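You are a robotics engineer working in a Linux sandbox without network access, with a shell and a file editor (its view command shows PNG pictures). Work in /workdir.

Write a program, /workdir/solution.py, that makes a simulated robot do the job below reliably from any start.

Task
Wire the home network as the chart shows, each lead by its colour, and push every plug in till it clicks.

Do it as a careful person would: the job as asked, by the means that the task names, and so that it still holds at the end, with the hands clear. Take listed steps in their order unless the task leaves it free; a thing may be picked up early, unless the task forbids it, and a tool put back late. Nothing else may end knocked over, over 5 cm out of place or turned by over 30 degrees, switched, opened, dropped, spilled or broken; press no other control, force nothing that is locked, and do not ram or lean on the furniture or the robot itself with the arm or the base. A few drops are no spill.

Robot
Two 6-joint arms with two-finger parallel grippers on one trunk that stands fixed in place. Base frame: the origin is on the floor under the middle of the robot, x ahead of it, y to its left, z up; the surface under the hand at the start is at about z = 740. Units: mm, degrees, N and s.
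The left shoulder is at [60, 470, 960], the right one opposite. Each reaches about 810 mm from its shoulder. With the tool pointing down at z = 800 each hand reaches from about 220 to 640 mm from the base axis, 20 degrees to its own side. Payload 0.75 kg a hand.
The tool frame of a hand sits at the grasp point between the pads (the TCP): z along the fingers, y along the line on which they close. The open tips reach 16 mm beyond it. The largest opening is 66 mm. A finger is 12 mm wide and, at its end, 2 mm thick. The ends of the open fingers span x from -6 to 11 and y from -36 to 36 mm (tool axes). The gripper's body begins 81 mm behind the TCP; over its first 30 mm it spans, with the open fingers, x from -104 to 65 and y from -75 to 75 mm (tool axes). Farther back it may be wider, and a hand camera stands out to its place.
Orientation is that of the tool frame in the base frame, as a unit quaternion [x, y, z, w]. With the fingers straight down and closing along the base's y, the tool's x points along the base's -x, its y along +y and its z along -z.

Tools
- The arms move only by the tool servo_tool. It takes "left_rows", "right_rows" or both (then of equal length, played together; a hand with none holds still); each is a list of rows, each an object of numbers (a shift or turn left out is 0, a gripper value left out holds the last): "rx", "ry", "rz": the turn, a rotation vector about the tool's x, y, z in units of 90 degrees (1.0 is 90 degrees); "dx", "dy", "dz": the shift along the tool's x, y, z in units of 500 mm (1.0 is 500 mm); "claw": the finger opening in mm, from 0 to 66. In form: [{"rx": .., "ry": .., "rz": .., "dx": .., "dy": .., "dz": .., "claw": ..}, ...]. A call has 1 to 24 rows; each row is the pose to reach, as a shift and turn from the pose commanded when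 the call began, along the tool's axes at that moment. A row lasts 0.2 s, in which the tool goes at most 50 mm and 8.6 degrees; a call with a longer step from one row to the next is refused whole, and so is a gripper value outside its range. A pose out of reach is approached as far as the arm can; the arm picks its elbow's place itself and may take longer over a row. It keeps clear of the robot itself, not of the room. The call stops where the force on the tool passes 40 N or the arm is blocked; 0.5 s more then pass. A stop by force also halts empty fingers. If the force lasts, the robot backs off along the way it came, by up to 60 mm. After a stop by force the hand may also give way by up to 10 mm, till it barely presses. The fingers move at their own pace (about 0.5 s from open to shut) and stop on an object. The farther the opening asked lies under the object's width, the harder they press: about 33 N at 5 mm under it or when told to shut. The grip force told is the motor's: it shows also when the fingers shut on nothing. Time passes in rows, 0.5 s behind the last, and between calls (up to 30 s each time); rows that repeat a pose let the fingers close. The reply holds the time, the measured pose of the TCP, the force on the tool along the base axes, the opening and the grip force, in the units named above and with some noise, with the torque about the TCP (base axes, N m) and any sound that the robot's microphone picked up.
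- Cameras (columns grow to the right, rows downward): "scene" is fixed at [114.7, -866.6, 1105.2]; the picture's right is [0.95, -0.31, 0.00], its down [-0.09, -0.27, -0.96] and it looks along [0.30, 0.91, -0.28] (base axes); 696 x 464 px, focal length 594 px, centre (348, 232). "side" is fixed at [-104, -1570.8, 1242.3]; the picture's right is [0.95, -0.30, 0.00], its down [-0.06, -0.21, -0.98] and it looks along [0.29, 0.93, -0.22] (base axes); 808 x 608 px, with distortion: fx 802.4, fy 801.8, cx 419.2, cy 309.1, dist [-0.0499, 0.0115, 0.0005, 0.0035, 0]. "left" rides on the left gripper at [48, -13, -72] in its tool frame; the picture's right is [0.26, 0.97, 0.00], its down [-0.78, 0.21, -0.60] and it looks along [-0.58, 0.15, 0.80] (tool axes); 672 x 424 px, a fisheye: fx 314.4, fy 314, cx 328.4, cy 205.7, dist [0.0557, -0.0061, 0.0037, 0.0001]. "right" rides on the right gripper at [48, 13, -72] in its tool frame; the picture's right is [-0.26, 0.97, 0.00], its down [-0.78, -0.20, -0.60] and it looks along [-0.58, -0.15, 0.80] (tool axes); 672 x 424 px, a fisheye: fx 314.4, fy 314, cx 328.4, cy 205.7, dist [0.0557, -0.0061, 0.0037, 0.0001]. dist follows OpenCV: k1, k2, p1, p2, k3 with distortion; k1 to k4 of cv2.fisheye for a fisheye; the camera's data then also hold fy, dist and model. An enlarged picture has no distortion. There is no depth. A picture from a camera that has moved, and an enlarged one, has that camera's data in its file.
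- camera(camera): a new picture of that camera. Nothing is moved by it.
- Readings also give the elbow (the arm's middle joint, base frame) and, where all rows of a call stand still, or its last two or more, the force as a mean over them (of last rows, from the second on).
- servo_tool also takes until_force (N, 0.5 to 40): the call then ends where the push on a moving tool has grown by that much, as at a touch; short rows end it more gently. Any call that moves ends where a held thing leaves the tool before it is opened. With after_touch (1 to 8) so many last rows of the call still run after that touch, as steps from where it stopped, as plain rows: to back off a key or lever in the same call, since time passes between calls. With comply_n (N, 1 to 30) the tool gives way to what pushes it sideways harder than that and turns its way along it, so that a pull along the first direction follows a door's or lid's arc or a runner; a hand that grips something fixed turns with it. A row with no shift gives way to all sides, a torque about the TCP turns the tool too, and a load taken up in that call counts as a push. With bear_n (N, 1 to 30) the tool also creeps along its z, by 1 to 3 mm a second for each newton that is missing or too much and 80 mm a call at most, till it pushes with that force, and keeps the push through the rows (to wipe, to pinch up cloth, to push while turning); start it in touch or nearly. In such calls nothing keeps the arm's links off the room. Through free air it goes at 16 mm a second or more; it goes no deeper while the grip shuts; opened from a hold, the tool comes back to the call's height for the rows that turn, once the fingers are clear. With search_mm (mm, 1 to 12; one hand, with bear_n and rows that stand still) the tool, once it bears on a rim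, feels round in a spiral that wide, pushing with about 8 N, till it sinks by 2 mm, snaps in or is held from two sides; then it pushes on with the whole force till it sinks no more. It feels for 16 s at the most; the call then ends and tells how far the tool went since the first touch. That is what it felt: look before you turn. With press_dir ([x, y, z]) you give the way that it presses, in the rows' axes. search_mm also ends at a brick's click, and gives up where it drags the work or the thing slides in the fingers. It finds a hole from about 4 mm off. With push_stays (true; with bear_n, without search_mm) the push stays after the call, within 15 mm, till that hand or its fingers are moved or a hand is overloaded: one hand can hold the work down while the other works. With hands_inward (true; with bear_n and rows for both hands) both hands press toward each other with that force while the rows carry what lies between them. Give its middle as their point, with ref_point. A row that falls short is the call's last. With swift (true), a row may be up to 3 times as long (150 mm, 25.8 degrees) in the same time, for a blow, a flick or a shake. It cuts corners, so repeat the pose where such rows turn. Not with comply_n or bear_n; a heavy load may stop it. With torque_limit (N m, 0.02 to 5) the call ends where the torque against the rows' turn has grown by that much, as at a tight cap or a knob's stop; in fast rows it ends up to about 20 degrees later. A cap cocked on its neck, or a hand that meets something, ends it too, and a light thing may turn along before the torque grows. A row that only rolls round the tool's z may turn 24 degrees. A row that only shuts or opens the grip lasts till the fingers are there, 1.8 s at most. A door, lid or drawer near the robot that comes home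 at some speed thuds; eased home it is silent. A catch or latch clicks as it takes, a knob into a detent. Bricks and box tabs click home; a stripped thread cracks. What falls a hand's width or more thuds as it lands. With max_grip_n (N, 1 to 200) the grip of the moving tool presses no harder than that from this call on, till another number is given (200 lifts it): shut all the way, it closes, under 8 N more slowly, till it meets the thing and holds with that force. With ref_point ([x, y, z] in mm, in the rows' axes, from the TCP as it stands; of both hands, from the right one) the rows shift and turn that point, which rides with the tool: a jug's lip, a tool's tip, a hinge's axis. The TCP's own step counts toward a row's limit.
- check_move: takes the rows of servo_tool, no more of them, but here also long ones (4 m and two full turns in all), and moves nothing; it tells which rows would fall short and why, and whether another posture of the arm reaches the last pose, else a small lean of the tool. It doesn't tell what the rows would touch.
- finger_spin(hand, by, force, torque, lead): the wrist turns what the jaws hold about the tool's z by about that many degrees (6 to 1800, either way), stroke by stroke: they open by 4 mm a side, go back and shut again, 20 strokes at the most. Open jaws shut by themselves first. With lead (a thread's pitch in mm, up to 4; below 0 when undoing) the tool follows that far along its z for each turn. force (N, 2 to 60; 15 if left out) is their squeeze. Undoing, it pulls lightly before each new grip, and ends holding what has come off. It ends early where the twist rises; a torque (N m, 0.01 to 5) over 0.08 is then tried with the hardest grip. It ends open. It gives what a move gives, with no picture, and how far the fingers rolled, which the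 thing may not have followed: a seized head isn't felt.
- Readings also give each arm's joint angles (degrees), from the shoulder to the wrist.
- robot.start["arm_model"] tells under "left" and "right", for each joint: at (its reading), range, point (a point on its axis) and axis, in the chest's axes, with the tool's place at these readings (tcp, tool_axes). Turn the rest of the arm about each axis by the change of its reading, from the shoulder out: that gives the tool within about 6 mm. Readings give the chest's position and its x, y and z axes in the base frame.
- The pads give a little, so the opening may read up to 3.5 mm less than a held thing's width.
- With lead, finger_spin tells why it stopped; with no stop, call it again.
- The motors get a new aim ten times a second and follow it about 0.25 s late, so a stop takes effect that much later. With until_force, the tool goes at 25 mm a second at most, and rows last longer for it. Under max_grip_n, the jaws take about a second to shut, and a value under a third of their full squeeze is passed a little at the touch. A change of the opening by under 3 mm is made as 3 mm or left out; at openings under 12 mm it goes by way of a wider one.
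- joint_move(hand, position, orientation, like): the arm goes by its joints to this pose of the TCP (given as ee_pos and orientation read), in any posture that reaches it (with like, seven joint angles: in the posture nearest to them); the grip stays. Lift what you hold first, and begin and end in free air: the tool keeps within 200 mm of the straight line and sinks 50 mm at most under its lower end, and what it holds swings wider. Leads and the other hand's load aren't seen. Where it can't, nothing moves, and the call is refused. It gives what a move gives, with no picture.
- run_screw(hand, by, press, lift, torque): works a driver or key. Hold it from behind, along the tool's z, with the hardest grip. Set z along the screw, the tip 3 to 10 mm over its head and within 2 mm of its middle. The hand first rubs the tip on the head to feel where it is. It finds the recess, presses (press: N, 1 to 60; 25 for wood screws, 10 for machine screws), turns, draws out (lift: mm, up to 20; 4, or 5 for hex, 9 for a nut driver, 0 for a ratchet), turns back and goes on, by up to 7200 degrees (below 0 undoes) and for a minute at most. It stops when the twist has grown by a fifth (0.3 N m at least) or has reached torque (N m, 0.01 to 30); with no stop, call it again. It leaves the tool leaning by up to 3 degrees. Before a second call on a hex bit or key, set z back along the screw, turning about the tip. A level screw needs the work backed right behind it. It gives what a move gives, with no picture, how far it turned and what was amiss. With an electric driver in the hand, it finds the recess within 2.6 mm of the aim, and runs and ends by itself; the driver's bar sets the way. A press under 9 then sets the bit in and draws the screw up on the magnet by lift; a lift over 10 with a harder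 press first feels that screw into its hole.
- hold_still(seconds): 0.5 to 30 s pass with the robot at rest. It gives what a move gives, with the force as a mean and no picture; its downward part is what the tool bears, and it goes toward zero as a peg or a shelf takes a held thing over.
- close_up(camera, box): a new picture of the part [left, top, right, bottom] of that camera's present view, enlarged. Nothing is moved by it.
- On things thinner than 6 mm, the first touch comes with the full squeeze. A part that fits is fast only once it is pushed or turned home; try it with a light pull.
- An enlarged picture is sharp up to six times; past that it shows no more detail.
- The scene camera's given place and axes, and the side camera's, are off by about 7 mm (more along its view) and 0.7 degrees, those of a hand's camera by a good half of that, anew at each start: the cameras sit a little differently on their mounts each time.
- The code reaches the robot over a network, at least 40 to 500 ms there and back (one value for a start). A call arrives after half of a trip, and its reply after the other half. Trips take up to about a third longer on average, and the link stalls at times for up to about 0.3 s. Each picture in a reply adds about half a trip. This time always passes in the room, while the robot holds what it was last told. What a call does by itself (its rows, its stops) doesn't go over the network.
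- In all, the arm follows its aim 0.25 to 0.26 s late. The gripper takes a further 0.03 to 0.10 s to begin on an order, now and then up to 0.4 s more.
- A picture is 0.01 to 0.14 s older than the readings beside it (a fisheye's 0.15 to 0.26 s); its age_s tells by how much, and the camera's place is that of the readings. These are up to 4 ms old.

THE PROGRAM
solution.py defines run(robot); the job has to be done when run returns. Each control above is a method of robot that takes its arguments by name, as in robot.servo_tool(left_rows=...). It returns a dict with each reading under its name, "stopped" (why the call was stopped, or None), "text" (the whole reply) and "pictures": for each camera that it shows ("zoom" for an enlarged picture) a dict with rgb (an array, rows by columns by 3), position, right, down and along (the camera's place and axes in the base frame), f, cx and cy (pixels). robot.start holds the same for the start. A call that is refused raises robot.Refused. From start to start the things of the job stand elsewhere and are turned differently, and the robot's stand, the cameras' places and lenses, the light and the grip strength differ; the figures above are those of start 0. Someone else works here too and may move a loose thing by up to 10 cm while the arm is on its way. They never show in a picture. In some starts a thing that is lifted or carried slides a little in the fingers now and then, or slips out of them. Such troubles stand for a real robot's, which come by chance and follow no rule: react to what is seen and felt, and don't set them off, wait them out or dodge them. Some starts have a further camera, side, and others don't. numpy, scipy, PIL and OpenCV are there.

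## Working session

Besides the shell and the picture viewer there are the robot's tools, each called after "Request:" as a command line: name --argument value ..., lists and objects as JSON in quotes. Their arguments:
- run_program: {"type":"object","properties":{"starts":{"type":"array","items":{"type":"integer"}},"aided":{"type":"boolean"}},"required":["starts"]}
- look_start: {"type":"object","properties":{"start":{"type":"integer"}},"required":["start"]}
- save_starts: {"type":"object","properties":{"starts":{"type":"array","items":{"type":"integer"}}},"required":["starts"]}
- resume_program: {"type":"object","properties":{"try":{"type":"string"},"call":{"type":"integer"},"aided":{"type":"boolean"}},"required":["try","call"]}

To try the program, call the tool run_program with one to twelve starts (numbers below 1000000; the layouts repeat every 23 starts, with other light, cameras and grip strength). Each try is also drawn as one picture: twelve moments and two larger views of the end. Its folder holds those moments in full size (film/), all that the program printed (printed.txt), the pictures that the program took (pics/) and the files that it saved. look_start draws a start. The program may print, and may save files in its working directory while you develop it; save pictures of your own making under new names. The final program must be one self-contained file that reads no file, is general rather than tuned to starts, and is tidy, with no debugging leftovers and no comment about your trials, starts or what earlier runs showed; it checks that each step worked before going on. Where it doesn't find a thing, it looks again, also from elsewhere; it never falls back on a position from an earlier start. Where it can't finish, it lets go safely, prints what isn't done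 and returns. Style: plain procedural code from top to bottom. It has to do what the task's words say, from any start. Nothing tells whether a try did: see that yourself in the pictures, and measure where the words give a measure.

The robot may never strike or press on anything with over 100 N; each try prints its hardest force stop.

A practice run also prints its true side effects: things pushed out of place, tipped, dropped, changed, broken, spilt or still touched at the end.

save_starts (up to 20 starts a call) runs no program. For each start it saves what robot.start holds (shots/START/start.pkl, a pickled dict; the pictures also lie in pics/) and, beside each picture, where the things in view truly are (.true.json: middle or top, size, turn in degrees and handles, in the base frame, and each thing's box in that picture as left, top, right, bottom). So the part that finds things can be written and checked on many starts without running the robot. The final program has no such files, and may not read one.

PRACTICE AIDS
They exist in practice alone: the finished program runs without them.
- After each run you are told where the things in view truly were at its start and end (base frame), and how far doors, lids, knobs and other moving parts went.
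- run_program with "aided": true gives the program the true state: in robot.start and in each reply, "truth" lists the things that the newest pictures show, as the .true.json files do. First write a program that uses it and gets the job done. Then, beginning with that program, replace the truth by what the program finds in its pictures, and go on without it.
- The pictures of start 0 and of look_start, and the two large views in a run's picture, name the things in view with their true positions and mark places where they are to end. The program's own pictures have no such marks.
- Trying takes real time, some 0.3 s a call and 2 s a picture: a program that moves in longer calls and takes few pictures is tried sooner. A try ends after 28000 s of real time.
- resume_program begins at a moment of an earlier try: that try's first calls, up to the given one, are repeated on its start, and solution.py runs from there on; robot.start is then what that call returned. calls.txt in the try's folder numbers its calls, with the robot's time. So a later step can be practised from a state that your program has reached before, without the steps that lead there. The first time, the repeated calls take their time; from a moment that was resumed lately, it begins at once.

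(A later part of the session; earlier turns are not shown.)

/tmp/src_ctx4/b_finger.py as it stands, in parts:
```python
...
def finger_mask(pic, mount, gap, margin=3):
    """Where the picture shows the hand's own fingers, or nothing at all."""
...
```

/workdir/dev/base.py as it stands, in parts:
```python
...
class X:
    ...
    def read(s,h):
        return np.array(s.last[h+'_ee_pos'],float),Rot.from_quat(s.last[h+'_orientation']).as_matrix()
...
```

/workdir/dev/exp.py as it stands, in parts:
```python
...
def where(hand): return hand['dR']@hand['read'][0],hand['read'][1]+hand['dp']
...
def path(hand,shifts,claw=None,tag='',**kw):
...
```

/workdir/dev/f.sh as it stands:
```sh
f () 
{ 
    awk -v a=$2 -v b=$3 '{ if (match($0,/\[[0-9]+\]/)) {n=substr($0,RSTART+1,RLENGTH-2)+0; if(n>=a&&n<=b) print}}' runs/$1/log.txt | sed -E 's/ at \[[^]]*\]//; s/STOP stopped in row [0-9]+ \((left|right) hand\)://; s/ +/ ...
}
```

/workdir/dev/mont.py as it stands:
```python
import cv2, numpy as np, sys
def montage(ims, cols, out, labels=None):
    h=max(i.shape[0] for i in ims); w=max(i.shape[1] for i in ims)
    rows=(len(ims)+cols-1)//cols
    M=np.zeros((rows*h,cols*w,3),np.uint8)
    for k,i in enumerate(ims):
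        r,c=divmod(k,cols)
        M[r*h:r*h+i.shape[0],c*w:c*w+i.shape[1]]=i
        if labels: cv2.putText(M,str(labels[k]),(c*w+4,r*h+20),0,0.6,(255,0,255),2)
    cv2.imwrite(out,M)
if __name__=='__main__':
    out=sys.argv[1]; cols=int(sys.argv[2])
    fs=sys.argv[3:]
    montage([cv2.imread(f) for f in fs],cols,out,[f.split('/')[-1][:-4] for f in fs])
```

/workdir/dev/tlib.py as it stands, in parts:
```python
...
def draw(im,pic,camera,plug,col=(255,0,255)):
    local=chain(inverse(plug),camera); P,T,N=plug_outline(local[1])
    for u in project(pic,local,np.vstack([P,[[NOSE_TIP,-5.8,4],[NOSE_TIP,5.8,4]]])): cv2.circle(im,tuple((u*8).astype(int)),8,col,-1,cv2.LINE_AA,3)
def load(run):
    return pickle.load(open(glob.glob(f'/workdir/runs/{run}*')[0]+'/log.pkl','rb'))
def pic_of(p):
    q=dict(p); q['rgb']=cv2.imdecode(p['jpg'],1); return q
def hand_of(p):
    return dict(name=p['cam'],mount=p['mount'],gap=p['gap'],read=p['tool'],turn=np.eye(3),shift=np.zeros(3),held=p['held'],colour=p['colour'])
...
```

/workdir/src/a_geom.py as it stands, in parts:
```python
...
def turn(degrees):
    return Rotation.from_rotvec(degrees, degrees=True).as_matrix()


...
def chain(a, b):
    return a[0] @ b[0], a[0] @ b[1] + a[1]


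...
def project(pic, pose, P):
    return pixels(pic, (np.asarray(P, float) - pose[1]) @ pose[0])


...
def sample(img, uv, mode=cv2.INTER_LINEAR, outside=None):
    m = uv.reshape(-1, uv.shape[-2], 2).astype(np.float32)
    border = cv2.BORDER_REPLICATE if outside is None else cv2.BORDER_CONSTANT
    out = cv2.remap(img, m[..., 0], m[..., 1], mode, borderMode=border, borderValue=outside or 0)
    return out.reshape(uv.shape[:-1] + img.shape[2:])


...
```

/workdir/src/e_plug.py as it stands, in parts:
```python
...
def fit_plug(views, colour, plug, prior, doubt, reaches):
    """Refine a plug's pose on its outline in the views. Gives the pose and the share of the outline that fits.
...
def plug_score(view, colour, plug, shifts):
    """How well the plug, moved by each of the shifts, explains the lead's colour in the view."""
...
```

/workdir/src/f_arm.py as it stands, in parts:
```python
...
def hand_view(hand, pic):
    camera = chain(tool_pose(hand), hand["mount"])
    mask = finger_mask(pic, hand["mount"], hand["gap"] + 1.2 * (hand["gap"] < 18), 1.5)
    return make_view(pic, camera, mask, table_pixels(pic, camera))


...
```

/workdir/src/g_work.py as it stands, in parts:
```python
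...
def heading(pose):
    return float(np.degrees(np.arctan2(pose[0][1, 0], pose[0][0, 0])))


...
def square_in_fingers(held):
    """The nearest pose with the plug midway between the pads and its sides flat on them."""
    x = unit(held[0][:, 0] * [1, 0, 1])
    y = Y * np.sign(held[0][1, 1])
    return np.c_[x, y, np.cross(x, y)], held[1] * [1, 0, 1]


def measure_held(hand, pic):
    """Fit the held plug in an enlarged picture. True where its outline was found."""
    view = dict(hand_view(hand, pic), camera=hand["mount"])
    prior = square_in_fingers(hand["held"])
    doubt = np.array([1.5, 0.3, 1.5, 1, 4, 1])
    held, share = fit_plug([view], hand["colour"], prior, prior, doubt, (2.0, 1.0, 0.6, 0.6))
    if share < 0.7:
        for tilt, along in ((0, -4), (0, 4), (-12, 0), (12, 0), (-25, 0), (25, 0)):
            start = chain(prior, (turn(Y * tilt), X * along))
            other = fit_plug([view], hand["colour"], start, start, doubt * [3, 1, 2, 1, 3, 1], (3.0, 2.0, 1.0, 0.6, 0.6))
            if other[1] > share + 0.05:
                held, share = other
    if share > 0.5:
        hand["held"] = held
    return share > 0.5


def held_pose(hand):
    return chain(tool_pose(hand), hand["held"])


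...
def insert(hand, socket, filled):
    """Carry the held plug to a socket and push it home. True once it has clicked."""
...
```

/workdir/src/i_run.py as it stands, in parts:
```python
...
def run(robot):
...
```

View /workdir/viz/a.png

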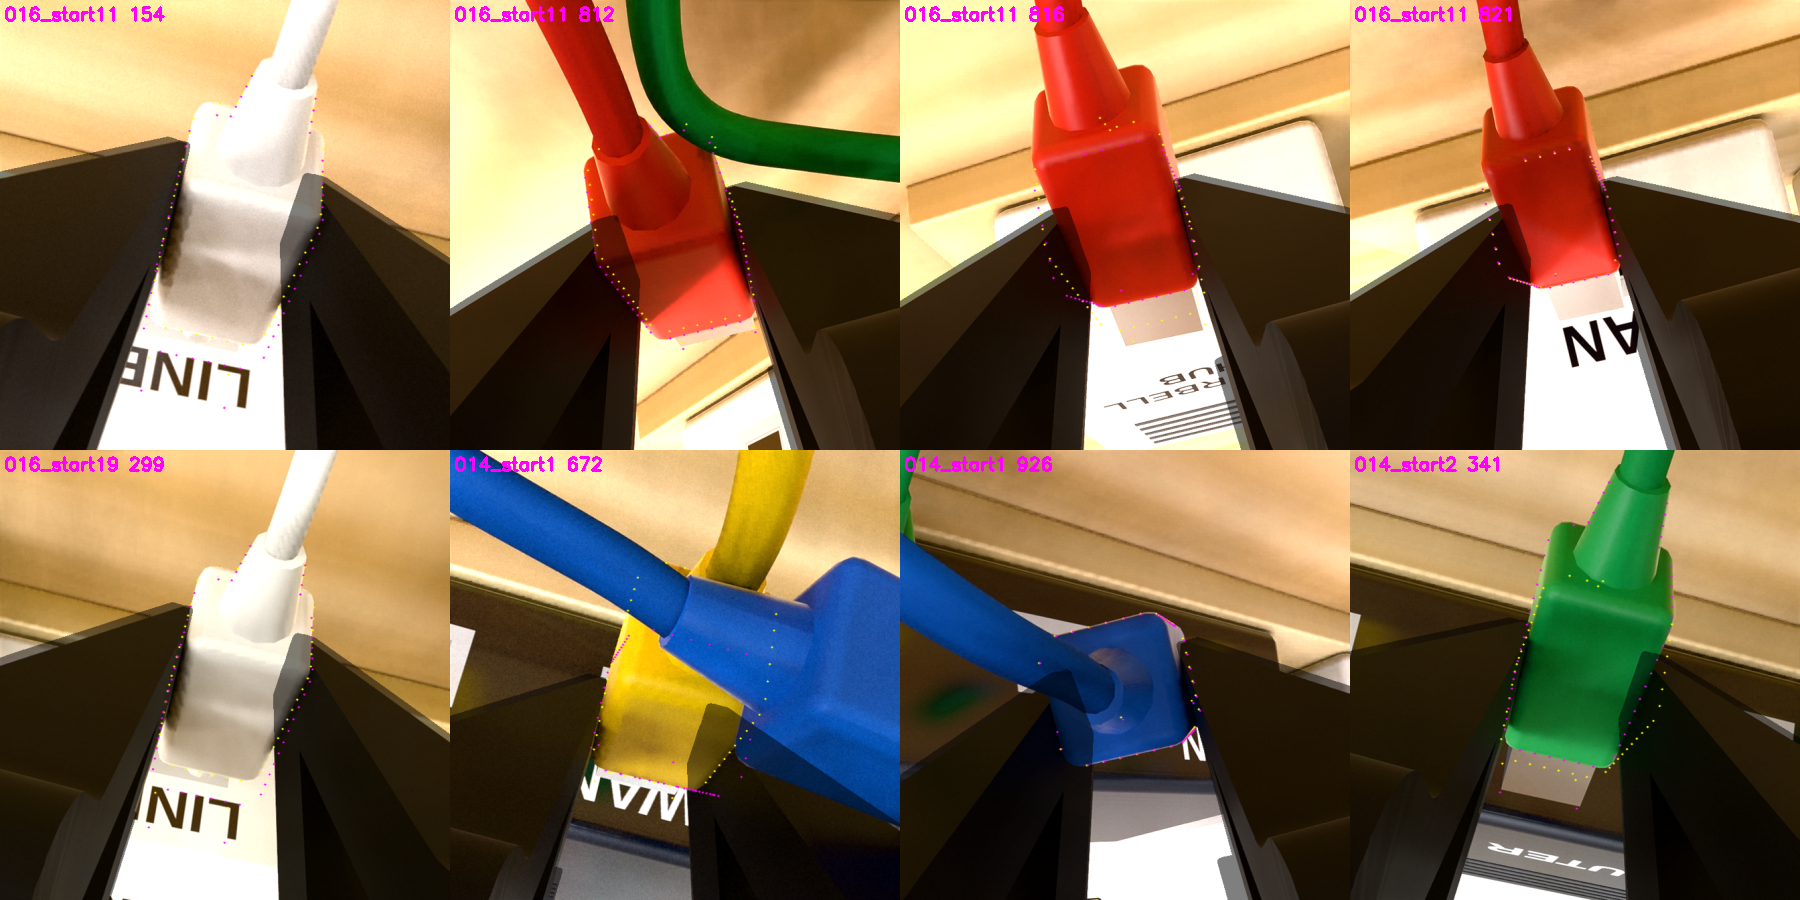

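```bash
cd /workdir && python3 - <<'EOF'
s=open('src/g_work.py').read()
i=s.index('def measure_held'); j=s.index('def held_pose')
s=s[:i]+'''def measure_held(hand, pic):
    """Fit the held plug in an enlarged picture, trying other poses where it has slipped. True where it was found."""
    view, colour = dict(hand_view(hand, pic), camera=hand["mount"]), hand["colour"]
    prior = square_in_fingers(hand["held"])

    def fit(start, doubt, reaches, bonus):
        held, share = fit_plug([view], colour, start, start, np.array(doubt), reaches)
        return share + plug_score(view, colour, held, np.zeros((1, 3)))[0] + bonus, share, held

    fits = [fit(prior, [1.5, 0.3, 1.0, 1, 3, 1], (2.0, 1.0, 0.6, 0.6), 0.25)]
    if fits[0][1] < 0.8:
        fits += [fit(chain(prior, (turn(Y * tilt), X * along)), [4.5, 0.3, 3, 1, 12, 1], (3.0, 2.0, 1.0, 0.6, 0.6), 0)
                 for tilt in (-35, -22, -10, 0, 10, 22) for along in (-4, 0, 4)]
    _, share, held = max(fits, key=lambda fit: fit[0])
    if share > 0.45:
        hand["held"] = held
    return share > 0.45


'''+s[j:]
open('src/g_work.py','w').write(s)
EOF
cat > dev/t_held.py <<'EOF'
import sys,re; sys.path.insert(0,'/workdir/dev')
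from tlib import *
from multiprocessing import Pool
def one(run):
    D=pickle.load(open(run+'/log.pkl','rb')); P={p['tag']:p for p in D['pics']}; out=[]; held=None
    for l in open(run+'/log.txt'):
        if '> pick_up' in l: held=None
        m=re.search(r'\[(\d+)\] held (\w+) <\[([^\]]*)\] \[([^\]]*)\]> TRUE \[([^\]]*)\] h(\S+) t(\d+)',l)
        if not m: continue
        p=P[m[1]]; h=hand_of(p)
        if held is not None: h['held']=held
        ok=measure_held(h,pic_of(p)); held=h['held']; R,q=held_pose(h)
        tilt=np.degrees(np.arcsin(R[2,0])); old=-float(m[4].split()[1]); T=np.array(m[5].split(),float)
        if abs(float(m[6])-heading((R,q)))<20: out.append((run[-12:],m[1],h['colour'],ok,round(tilt-(int(m[7])-90)),round(old-(int(m[7])-90)),q-T))
    return out
R=sum(Pool(2).map(one,[r for a in sys.argv[1:] for r in sorted(glob.glob(f'/workdir/runs/{a}*'))]),[])
print(len(R),'tilt err',np.percentile([abs(r[4]) for r in R],[50,90,97]))
for r in R:
    if not r[3] or abs(r[4])>5: print(*r)
EOF
time python3 dev/t_held.py 016 014_start2 014_start7
```

```text
368 tilt err [1. 2. 3.]
/016_start11 843 red True 7 -35 [4.02 2.38 1.29]
/016_start11 862 red True 10 -28 [5.66 3.51 1.66]
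/016_start19 1518 green False 8 8 [-22.24  -4.36   6.1 ]
s/016_start9 954 blue False 11 11 [ -8.89 -31.11  -4.11]
s/016_start9 1418 blue True 9 2 [ 0.21 -0.95 -2.66]
s/014_start7 45 white True 20 1 [-0.01  0.11  6.49]
real	0m21.505s
user	0m35.809s
sys	0m3.781s
```

```bash
cd /workdir && cat > /tmp/t6.py <<'EOF'
import sys,re; sys.path.insert(0,'/workdir/dev')
from tlib import *
import tlib
ims=[];lab=[]
for run in sorted(glob.glob('/workdir/runs/01[46]*')):
    D=pickle.load(open(run+'/log.pkl','rb')); P={p['tag']:p for p in D['pics']}; held=None; txt=[]
    for l in open(run+'/log.txt'):
        m=re.search(r'\[(\d+)\] held (\w+) <\[([^\]]*)\] \[([^\]]*)\]> TRUE \[([^\]]*)\] h(\S+) t(\d+)',l)
        if not m or P[m[1]]['colour']!='white': continue
        p=P[m[1]]; h=hand_of(p); pic=pic_of(p)
        if held is None: held=h['held']
        view=dict(hand_view(h,pic),camera=h['mount']); pr=square_in_fingers(held)
        f,s=fit_plug([view],'white',pr,pr,np.array([1.5,.3,1,1,3,1]),(2,1,.6,.6)); h['held']=f
        txt.append(f"{m[1]}: {s:.2f} {plug_score(view,'white',f,np.zeros((1,3)))[0]:.2f} {held_pose(h)[1]-np.array(m[5].split(),float)}")
        if '014_start7' in run and len(ims)<4:
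            im=pic['rgb'][:,:,::-1].copy(); draw(im,pic,h['mount'],f); ims.append(cv2.resize(im,(400,400))); ims.append(cv2.resize(cv2.cvtColor(np.clip(view['hue']['white']*120+60,0,255).astype(np.uint8),cv2.COLOR_GRAY2BGR),(400,400))); lab+=[m[1]]*2
    print(run[-11:],' | '.join(txt[:3]))
montage(ims,4,'/workdir/viz/a.png',lab)
EOF
python3 /tmp/t6.py
```

```text
/014_start1 795: 0.96 0.74 [ 0.67 -0.29  0.66] | 800: 0.58 0.35 [ 0.75 -0.14  0.93] | 804: 0.66 0.43 [ 0.31 -0.02  0.96]
/014_start2 145: 0.90 0.53 [0.91 1.42 2.29] | 150: 0.66 0.36 [1.2  0.27 0.46] | 154: 0.67 0.41 [1.06 0.07 0.76]
/014_start7 40: 0.81 0.40 [0.59 0.28 0.95] | 45: 0.69 0.07 [ 0.54 -0.02  1.33] | 49: 0.88 0.31 [1.24 0.43 0.26]
/016_start1 182: 0.96 0.72 [ 0.48 -0.26  0.28] | 187: 0.62 0.35 [0.8  0.42 0.45] | 191: 0.66 0.36 [0.35 0.41 0.64]
016_start11 149: 0.93 0.66 [ 0.06 -0.83  1.68] | 154: 0.62 0.45 [ 0.7  -0.19  0.85] | 158: 0.90 0.35 [1.41 0.05 0.66]
016_start19 295: 0.89 0.55 [-0.35  1.39  0.68] | 299: 0.67 0.38 [1.31 0.59 0.25] | 431: 1.00 0.58 [ 1.56 -0.03  0.33]
016_start20 37: 1.00 0.51 [1.91 1.01 0.68] | 40: 0.68 0.22 [ 1.44 -0.22  0.36] | 44: 0.68 0.41 [1.25 0.35 0.37]
/016_start8 36: 0.92 0.55 [1.19 0.32 0.5 ] | 40: 0.62 0.38 [ 0.98 -0.46  0.39] | 45: 0.64 0.45 [ 0.35 -0.24  1.08]
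/016_start9 89: 0.93 0.64 [1.59 0.87 0.53] | 94: 0.71 0.38 [ 1.05 -0.25  0.45] | 98: 0.72 0.49 [ 1.09 -0.11  0.96]
```

View /workdir/viz/a.png

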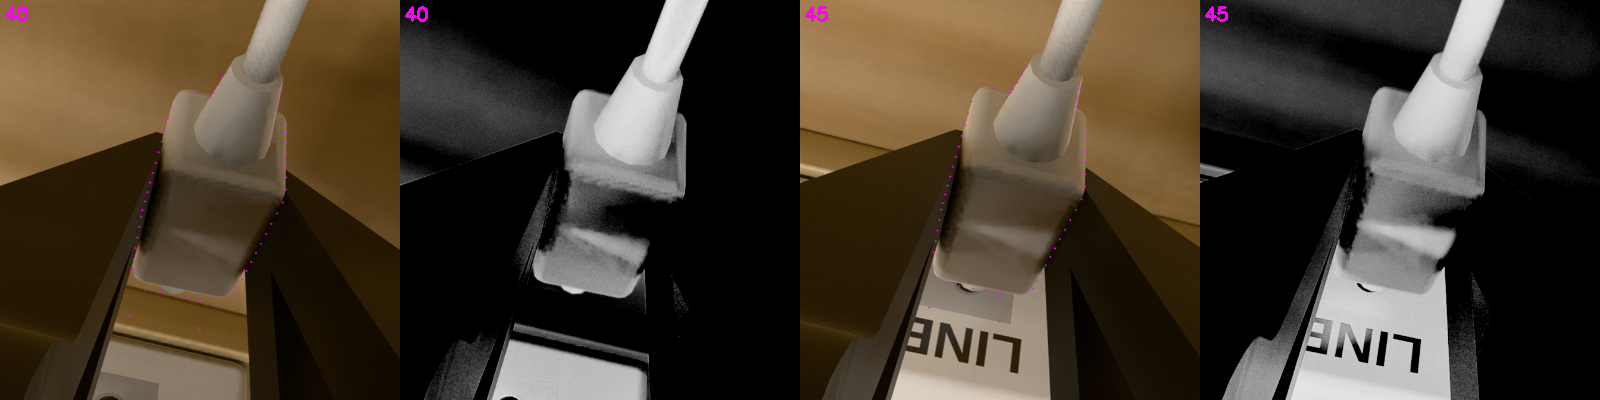

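```bash
cd /workdir && sed -i 's/    if fits\[0\]\[1\] < 0.8:/    if fits[0][1] < (0.55 if colour == "white" else 0.8):/' src/g_work.py && cat > dev/v_steps.py <<'EOF'
"""Top-down mosaics of the survey at each step."""
import sys,re; sys.path.insert(0,'/workdir/dev')
from tlib import *
run=glob.glob(f'/workdir/runs/{sys.argv[1]}')[0]; a,b=int(sys.argv[2]),int(sys.argv[3]); cols=int(sys.argv[4]) if len(sys.argv)>4 else 3
P=pickle.load(open(run+'/log.pkl','rb'))['pics']; idx=[]; ims=[]; lab=[]
G=np.stack(np.broadcast_arrays(np.arange(20,-340,-1.4)[:,None],np.arange(400,-480,-1.4)[None],5.),-1)
for l in open(run+'/log.txt'):
    m=re.search(r'look pic (\d+) \w+ (\w+)',l)
    if m and P[int(m[1])]['tool'][1][2]>170: idx.append((int(m[1]),m[2]=='True'))
    m=re.search(r'\[(\d+)\] plan (\S+).*\| over(.*)',l)
    if m:
        if a<=int(m[1])<=b:
            im=np.zeros(G.shape[:2]+(3,),np.uint8); best=np.full(G.shape[:2],1e9)
            for i,ok in idx[-6:]:
                p=P[i]; pic=pic_of(p); cam=chain(p['tool'],p['mount']); uv=project(pic,cam,G)
                seen=sample((~finger_mask(pic,p['mount'],p['gap'])).astype(np.uint8),uv,cv2.INTER_NEAREST,0)>0
                d=np.where(seen,abs(G[...,1]-cam[1][1])+(0 if ok else 120),1e9); k=d<best; im[k]=sample(pic['rgb'],uv)[k][:,::-1]; best=np.minimum(best,d)
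            ims.append(im); lab.append(f'{m[1]} {m[2]} {m[3]}')
        idx=[]
montage(ims,cols,'/workdir/viz/a.png',lab)
EOF
python3 dev/v_steps.py 016_start8 0 1345
```

```text
(no output)
```

View /workdir/viz/a.png

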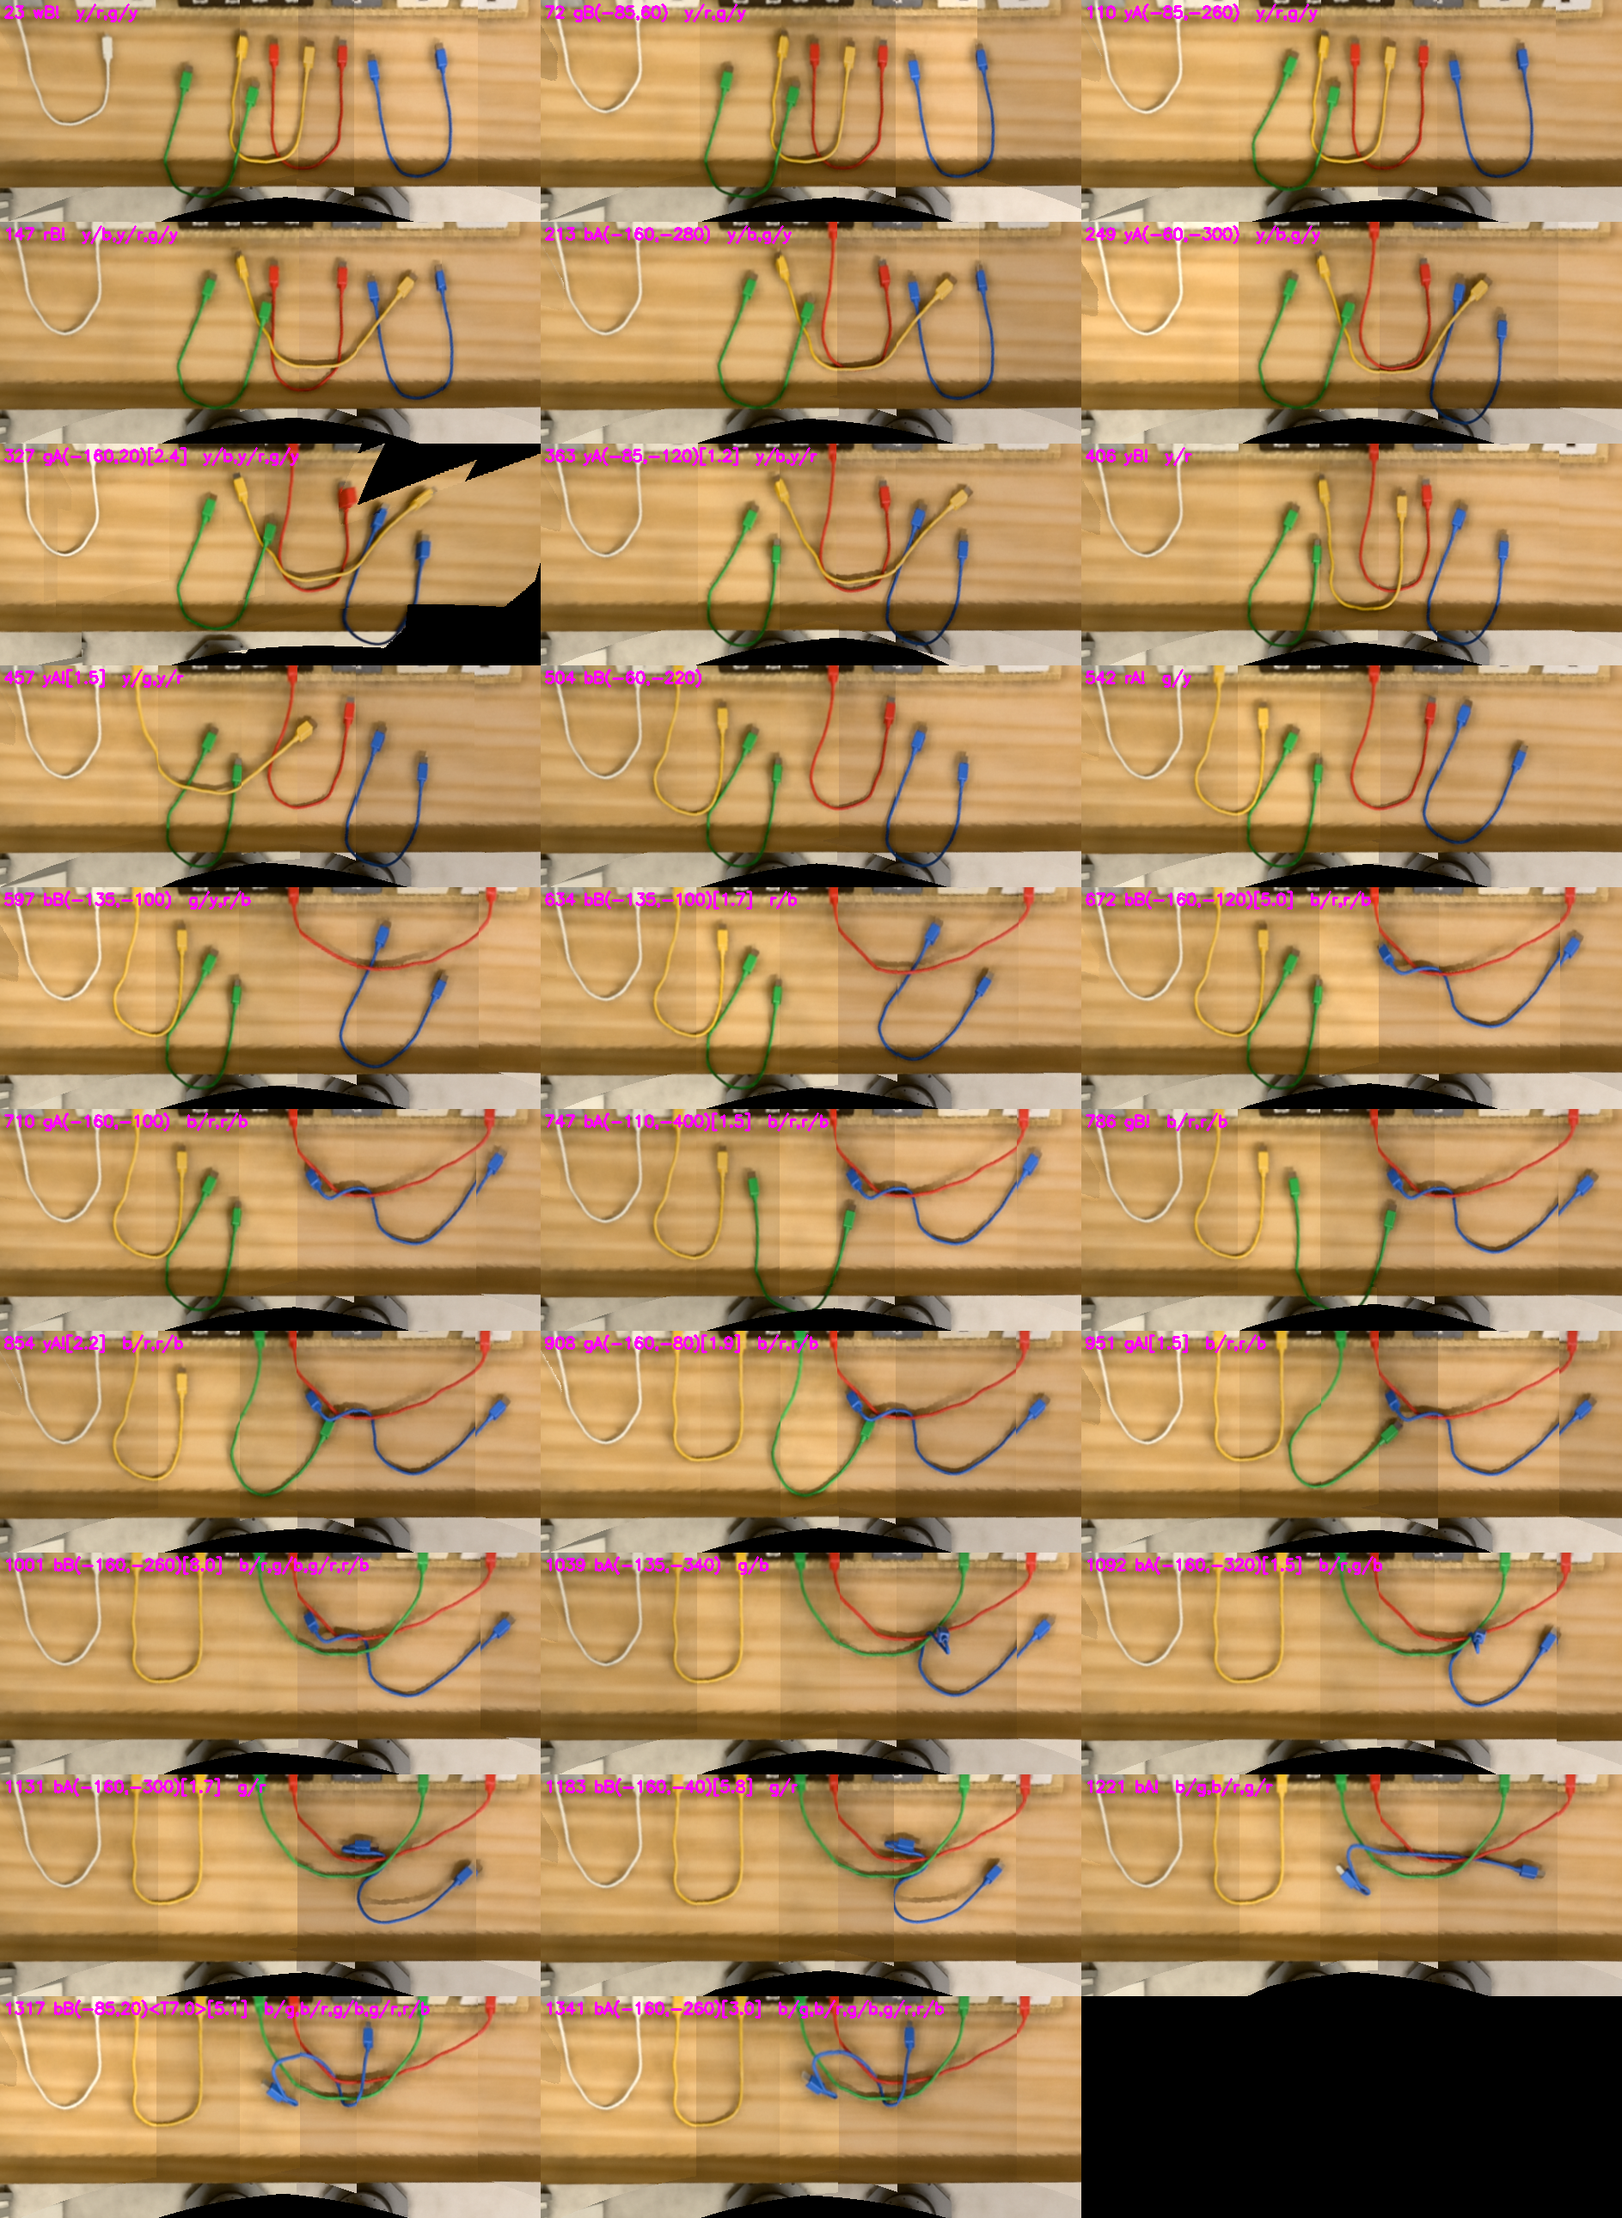

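```bash
cd /workdir && grep -h -B1 "STOP" runs/016*/log.txt | grep -v "search_mm" | grep -A0 STOP | sed -E 's/ +/ /g' | cut -c1-300; grep -n -i "passed its limit" runs/016_start9/calls.txt | head -3 | cut -c1-500; source dev/f.sh; f 016_start9 618 636 | grep " \. "
```

```text
 [385] . r d [0. 0. 0.] at [ -83.5 -379.9 19.4] nose [ -58.7 -380. 8.4] [ 0.1 -0.2 0. ] F [-0.1 -0.2 2.8] gap 27.7 STOP stopped in row 1 (right hand): the force on the tool passed its limit at 45 N (the readings are from after the [-12 32 40]
--
[631] . r d [ 3.8 2.3 66.1] at [ -77.9 -314.7 69.8] F [ 6.8 6.5 -9.8] gap 32.8 STOP stopped in row 5 (right hand): the force on the tool passed its limit at 40 N (the readings are from after the [-21 58 81]
--
[958] . l d [-89.9 62.5 150.1] at [-139.4 234.4 143.1] F [ 6.9 -3.3 -9.9] gap 30.6 STOP stopped in row 4 (left hand): the force on the tool passed its limit at 50 N (the readings are from after the [-15 51 66]
--
 [1520] . r d [ 35.5 -167.7 -0.7] at [-100. -131.5 79.7] nose [ -68.1 -135.5 65. ] [ 1.1 0.4 -7.7] F [-2.2 -2.3 0.6] gap 2.7 STOP stopped in row 3 (right hand): the force on the tool passed its limit at 47 N (the readings are from after the [-30 43 83]
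--
 [611] . r d [-33.7 35.3 -10.1] at [ -96.1 -131.4 79.9] nose [ -71. -127. 67.6] [-2.6 -1.9 11.6] F [ 1.4 0.3 -1. ] gap 13.8 STOP stopped in row 3 (right hand): the arm was blocked; the commanded pose is now the measured one [-21 52 52]
--
 [1398] . l d [-29.6 -19.6 12.9] at [-99. -6.4 71.6] nose [-98.7 -5.5 57.8] [ 1.3 -1.9 25.5] F [ 5.1 -2.5 -3.2] gap 4.4 STOP stopped in row 3 (left hand): the force on the tool passed its limit at 40 N (the readings are from after the [-20 63 89]
--
 [625] . r d [0. 0. 0.] at [-190.4 -275. 21.4] F [-2.5 -0.4 4.6] gap 13.8 STOP stopped in row 1 (right hand): the force on the tool passed its limit at 40 N (the readings are from after the [-40 39 121]
--
 [635] . r d [0. 0. 0.] at [-161.9 -323.8 21.4] nose [-138.4 -333.5 9. ] [ -1.2 0. -21.6] F [ 0.8 0. -0.4] gap 23.4 STOP stopped in row 1 (right hand): the force on the tool passed its limit at 57 N (the readings are from after the [-52 29 109]
--
 [956] . r d [ 54.1 145.5 -13.5] at [ -98.6 -116.4 54.7] nose [ -71.5 -105.9 35.9] [-6.7 4.3 24.5] F [ 2.8 0.1 -1.2] gap 3.5 STOP stopped in row 9 (right hand): the arm was blocked; the commanded pose is now the measured one [-20 46 35]
--
 [1465] . r d [ 62.2 105. 11.2] at [-43.6 -94.8 68.8] nose [-16.3 -89.5 57.8] [-5.6 2.8 12.9] F [ 1. 0.1 -1. ] gap 13.8 STOP stopped in row 9 (right hand): the arm was blocked; the commanded pose is now the measured one [-38 41 58]
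--
 [1578] . r d [ 92.6 128.6 35.1] at [-52.1 -87.6 64.2] nose [-19.6 -84.4 50.8] [-5.1 1.6 7.7] F [ 1.8 -0.3 -0.8] gap 13.8 STOP stopped in row 9 (right hand): the arm was blocked; the commanded pose is now the measured one [-65 39 91]
 [618] . r d [0. 0. 0.] F [-0.5 -2.9 1.9] gap 29.8 
 [619] . r d [ 11.7 -6.4 -33.2] F [0. 0.1 1.5] gap 29.8 
 [620] . r d [-3. -3.1 -4.3] F [0. 0.5 1.7] gap 29.8 
 [622] . r d [ -1.8 0.3 -20.6] F [-1.2 0.9 4.6] gap 29.8 
 [623] . r d [ 0. 0. -1.5] F [-4.1 -0.5 10.8] gap 30.4 
 [624] . r d [ 0. -0. -1.4] F [-4.6 -1.2 14. ] gap 30.4 
 [625] . r d [0. 0. 0.] F [-2.5 -0.4 4.6] gap 13.8 the force on the tool passed its limit at 40 N (the readings are from after the 
 [626] . r d [ 0.3 0.2 36. ] nose [-172.3 -290.5 40.2] [ -0.1 -0.1 -36.8] F [ 0.4 1.1 -2.5] gap 14.7 
 [628] . r d [ 0.1 0.2 27.5] nose [-176.6 -292. 64.9] [ -0.3 0.7 -37.2] F [ 0.9 0.4 -2.3] gap 14.7 
 [629] . r d [ 45.5 -31.8 2.6] nose [-135.2 -322.8 74.5] [ 0.4 -0.1 -21.6] F [ 2.1 2.9 -2. ] gap 14.7 
 [630] . r d [ -1.8 -5.6 -41.1] nose [-132.7 -327.3 41.3] [ 1.1 -0.8 -20.9] F [1.1 1.3 1.4] gap 14.7 
 [631] . r d [-4.6 -1.1 -7.6] nose [-135.4 -330.7 34.3] [ 0.9 -0.8 -21.3] F [ 0.7 0.8 -0.2] gap 14.7 
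 [632] . r d [ -2.5 1.5 -25.6] nose [-140.4 -333.8 8.5] [ -0.5 -0.1 -20.8] F [-9. -5.6 14.9] gap 14.7 
 [633] . r d [2.9 5.1 0. ] nose [-139.8 -333.7 8.8] [ -1.3 0. -20.9] F [-14.5 -9.5 23.1] gap 14.4 
 [634] . r d [ 2.2 4.8 -0.1] nose [-137.4 -331. 8.5] [ -0.6 0. -21.4] F [-13.1 -10.5 22.1] gap 14.4 
 [635] . r d [0. 0. 0.] nose [-138.4 -333.5 9. ] [ -1.2 0. -21.6] F [ 0.8 0. -0.4] gap 23.4 the force on the tool passed its limit at 57 N (the readin
 [636] . r d [ 0.9 0.4 60. ] F [ 0.2 0. -2.1] gap 22.1 
```

```bash
cd /workdir && wc -l src/*.py dev/debug.py && cat src/a_geom.py src/b_finger.py
```

```text
  134 src/a_geom.py
   61 src/b_finger.py
  186 src/c_row.py
   21 src/d_colour.py
  192 src/e_plug.py
  242 src/f_arm.py
  311 src/g_work.py
  204 src/h_plan.py
  222 src/i_run.py
   90 dev/debug.py
 1663 total
import cv2
import numpy as np
from scipy.ndimage import gaussian_filter1d
from scipy.spatial.distance import cdist
from scipy.spatial.transform import Rotation

X, Y, Z = np.eye(3)
DOWN = np.diag([-1.0, 1.0, -1.0])


def unit(v):
    v = np.asarray(v, float)
    return v / np.maximum(np.linalg.norm(v, axis=-1, keepdims=True), 1e-9)


def turn(degrees):
    return Rotation.from_rotvec(degrees, degrees=True).as_matrix()


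def angles(R):
    return Rotation.from_matrix(R).as_rotvec(degrees=True)


def orthonormal(R):
    u, _, vt = np.linalg.svd(R)
    return u @ vt


def tool_axes(pitch, yaw=0.0):
    """Fingers straight down, swung forward by pitch, then turned about the vertical by yaw."""
    return turn(Z * yaw) @ turn(-Y * pitch) @ DOWN


def shifted(pose, x):
    """A pose (axes, place) after a shift x[:3] and a turn x[3:] about its own origin."""
    return turn(x[3:]) @ pose[0], pose[1] + x[:3]


def chain(a, b):
    return a[0] @ b[0], a[0] @ b[1] + a[1]


def inverse(a):
    return a[0].T, -a[0].T @ a[1]


def jacobian(f, x, eps=1e-3):
    r = f(x)
    return r, np.stack([(f(x + eps * e) - r) / eps for e in np.eye(len(x))], -1)


def least_squares(f, x, rounds):
    for _ in range(rounds):
        r, J = jacobian(f, x)
        x = x - np.linalg.solve(J.T @ J + 1e-6 * np.eye(len(x)), J.T @ r)
    return x


def pixels(pic, Q):
    """Pixels of points given in the camera's own axes."""
    x, y, z = Q[..., 0], Q[..., 1], Q[..., 2]
    if pic.get("model") == "fisheye":
        r = np.hypot(x, y) + 1e-9
        t = np.arctan2(r, z)
        s = t * np.polyval(list(pic["dist"][::-1]) + [1], t * t) / r
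    else:
        s = 1 / np.maximum(z, 1e-3)
    return np.stack([pic["f"] * x * s + pic["cx"] - 0.5, pic.get("fy", pic["f"]) * y * s + pic["cy"] - 0.5], -1)


def project(pic, pose, P):
    return pixels(pic, (np.asarray(P, float) - pose[1]) @ pose[0])


def rays(pic, uv):
    """Unit rays of pixels, in the camera's own axes."""
    a = (uv[..., 0] + 0.5 - pic["cx"]) / pic["f"]
    b = (uv[..., 1] + 0.5 - pic["cy"]) / pic.get("fy", pic["f"])
    if pic.get("model") != "fisheye":
        return unit(np.stack([a, b, np.ones_like(a)], -1))
    r = np.hypot(a, b) + 1e-9
    t = r
    for _ in range(12):
        t = r / np.polyval(list(pic["dist"][::-1]) + [1], t * t)
    return np.stack([a / r * np.sin(t), b / r * np.sin(t), np.cos(t)], -1)


def sample(img, uv, mode=cv2.INTER_LINEAR, outside=None):
    m = uv.reshape(-1, uv.shape[-2], 2).astype(np.float32)
    border = cv2.BORDER_REPLICATE if outside is None else cv2.BORDER_CONSTANT
    out = cv2.remap(img, m[..., 0], m[..., 1], mode, borderMode=border, borderValue=outside or 0)
    return out.reshape(uv.shape[:-1] + img.shape[2:])


def find_edges(img, uv, normal, polarity, reach, blur=1.0):
    """Offset along each normal to the best edge within reach, and its strength."""
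    s = np.arange(-reach - 3, reach + 3.01, 0.5)
    along = np.c_[-normal[:, 1], normal[:, 0]]
    line = uv[:, None] + s[None, :, None] * normal[:, None]
    profile = sum(sample(img, line + k * along[:, None]) for k in (-1, 0, 1)) / 3
    g = gaussian_filter1d(profile, 2 * blur, axis=1, order=1) * 2
    polarity = np.broadcast_to(polarity, len(uv))[:, None]
    if g.ndim == 3:
        g = np.sqrt((g ** 2).mean(2)) * (g.mean(2) * polarity >= 0)
    else:
        g = np.where(polarity == 0, abs(g), g * polarity)
    peak = (g >= np.roll(g, 1, 1)) & (g > np.roll(g, -1, 1)) & (abs(s) <= reach)
    score = np.where(peak, g * np.exp(-0.5 * (s / reach) ** 2), 0)
    k = np.clip(score.argmax(1), 1, len(s) - 2)
    i = np.arange(len(k))
    a, b, c = g[i, k - 1], g[i, k], g[i, k + 1]
    offset = s[k] + 0.5 * np.clip(0.5 * (a - c) / np.minimum(a - 2 * b + c, -1e-6), -1, 1)
    return offset, np.where(score[i, k] > 0, b, 0)


def fill_hull(mask, pic, Q):
    """Paint the outline of the convex body with corners Q (camera axes) into mask."""
    d = unit(Q)
    mid = unit(d.mean(0))
    e1 = unit(np.cross(mid, Y))
    flat = np.c_[d @ e1, d @ np.cross(mid, e1)] / np.maximum(d @ mid, 0.05)[:, None]
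    hull = Q[cv2.convexHull(flat.astype(np.float32), returnPoints=False)[:, 0]]
    f = np.linspace(0, 1, 8)[None, :, None]
    ring = (hull[:, None] * (1 - f) + np.roll(hull, -1, 0)[:, None] * f).reshape(-1, 3)
    if pic.get("model") != "fisheye":
        ring[:, 2] = np.maximum(ring[:, 2], 2)
    cv2.fillPoly(mask, [np.round(np.clip(pixels(pic, ring), -9000, 9000)).astype(np.int32)], 1)


def grow(mask, radius):
    k = 2 * int(round(radius)) + 1
    return cv2.dilate(mask.astype(np.uint8), cv2.getStructuringElement(cv2.MORPH_ELLIPSE, (k, k))) > 0


# Outline of a finger in the tool frame (y from its inner face): from, to, samples, side of the picture it faces.
FINGER_EDGES = [((9.7, 4.39, 11), (16.85, 20.2, -25), 16, 1),
                ((6.4, -0.07, 16.2), (1.4, -0.07, 16.2), 5, -1),
                ((-3.5, 0.61, 9), (-21.55, 5.66, -40), 16, -1)]
FINGER_PARTS = [[(8.7, 0, 16.3), (8.7, 2.2, 16.3), (-0.9, 0, 16.3), (-0.9, 2.2, 16.3), (-29, 7.6, -60),
                 (19, 4, -38), (19.5, 26, -38), (-29, 30, -60)],
                [(19, 3, -38), (19, 30, -38), (26, 5, -47), (26, 32, -47), (27, 32, -57), (27, 6, -57),
                 (22, 32, -72), (20, 6, -72), (-29, 7.6, -60), (-29, 8, -72), (-29, 32, -72)]]


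def given_pose(pic):
    axes = np.array([pic["right"], pic["down"], pic["along"]], float).T
    return orthonormal(axes), np.array(pic["position"], float)


def finger_outline(pic, mount, gap):
    places, normals = [], []
    for side in (-1, 1):
        for a, b, count, facing in FINGER_EDGES:
            P = np.linspace(a, b, count)
            P[:, 1] = side * (P[:, 1] + gap / 2)
            uv = project(pic, mount, P)
            d = unit(project(pic, mount, P + 0.5 * unit(P[-1] - P[0])) - uv)
            places.append(uv)
            normals.append(np.c_[d[:, 1], -d[:, 0]] * facing * side)
    return np.vstack(places), np.vstack(normals)


def calibrate_mount(pic, mount, gap):
    """The camera's true place on the hand, from the outline of the fingers."""
    img = 100 * np.log(cv2.cvtColor(pic["rgb"], cv2.COLOR_RGB2GRAY).astype(np.float32) + 40)
    x = np.zeros(6)
    for reach in (30, 15, 6, 3, 2):
        uv, n = finger_outline(pic, shifted(mount, x), gap)
        offset, strength = find_edges(img, uv, n, 1, reach)
        found = uv + n * offset[:, None]

        def miss(x):
            return ((finger_outline(pic, shifted(mount, x), gap)[0] - found) * n).sum(1) / max(reach / 6, 0.3)

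        for _ in range(4):
            w = (strength > 8) / np.sqrt(1 + miss(x) ** 2)
            x = least_squares(lambda x: np.r_[miss(x) * w, x / [3, 3, 4, 0.3, 0.3, 0.3]], x, 1)
    return shifted(mount, x)


def finger_mask(pic, mount, gap, margin=3):
    """Where the picture shows the hand's own fingers, or nothing at all."""
    mask = np.zeros(pic["rgb"].shape[:2], np.uint8)
    for side in (-1, 1):
        for part in FINGER_PARTS:
            P = np.array(part, float)
            P[:, 1] = side * (P[:, 1] + gap / 2)
            fill_hull(mask, pic, (P - mount[1]) @ mount[0])
    mask = grow(mask, margin * pic["f"] / 314)
    if pic.get("model") == "fisheye":
        v, u = np.mgrid[:mask.shape[0], :mask.shape[1]]
        mask |= np.hypot(u - pic["cx"], v - pic["cy"]) > 1.18 * pic["f"]
    return mask
```

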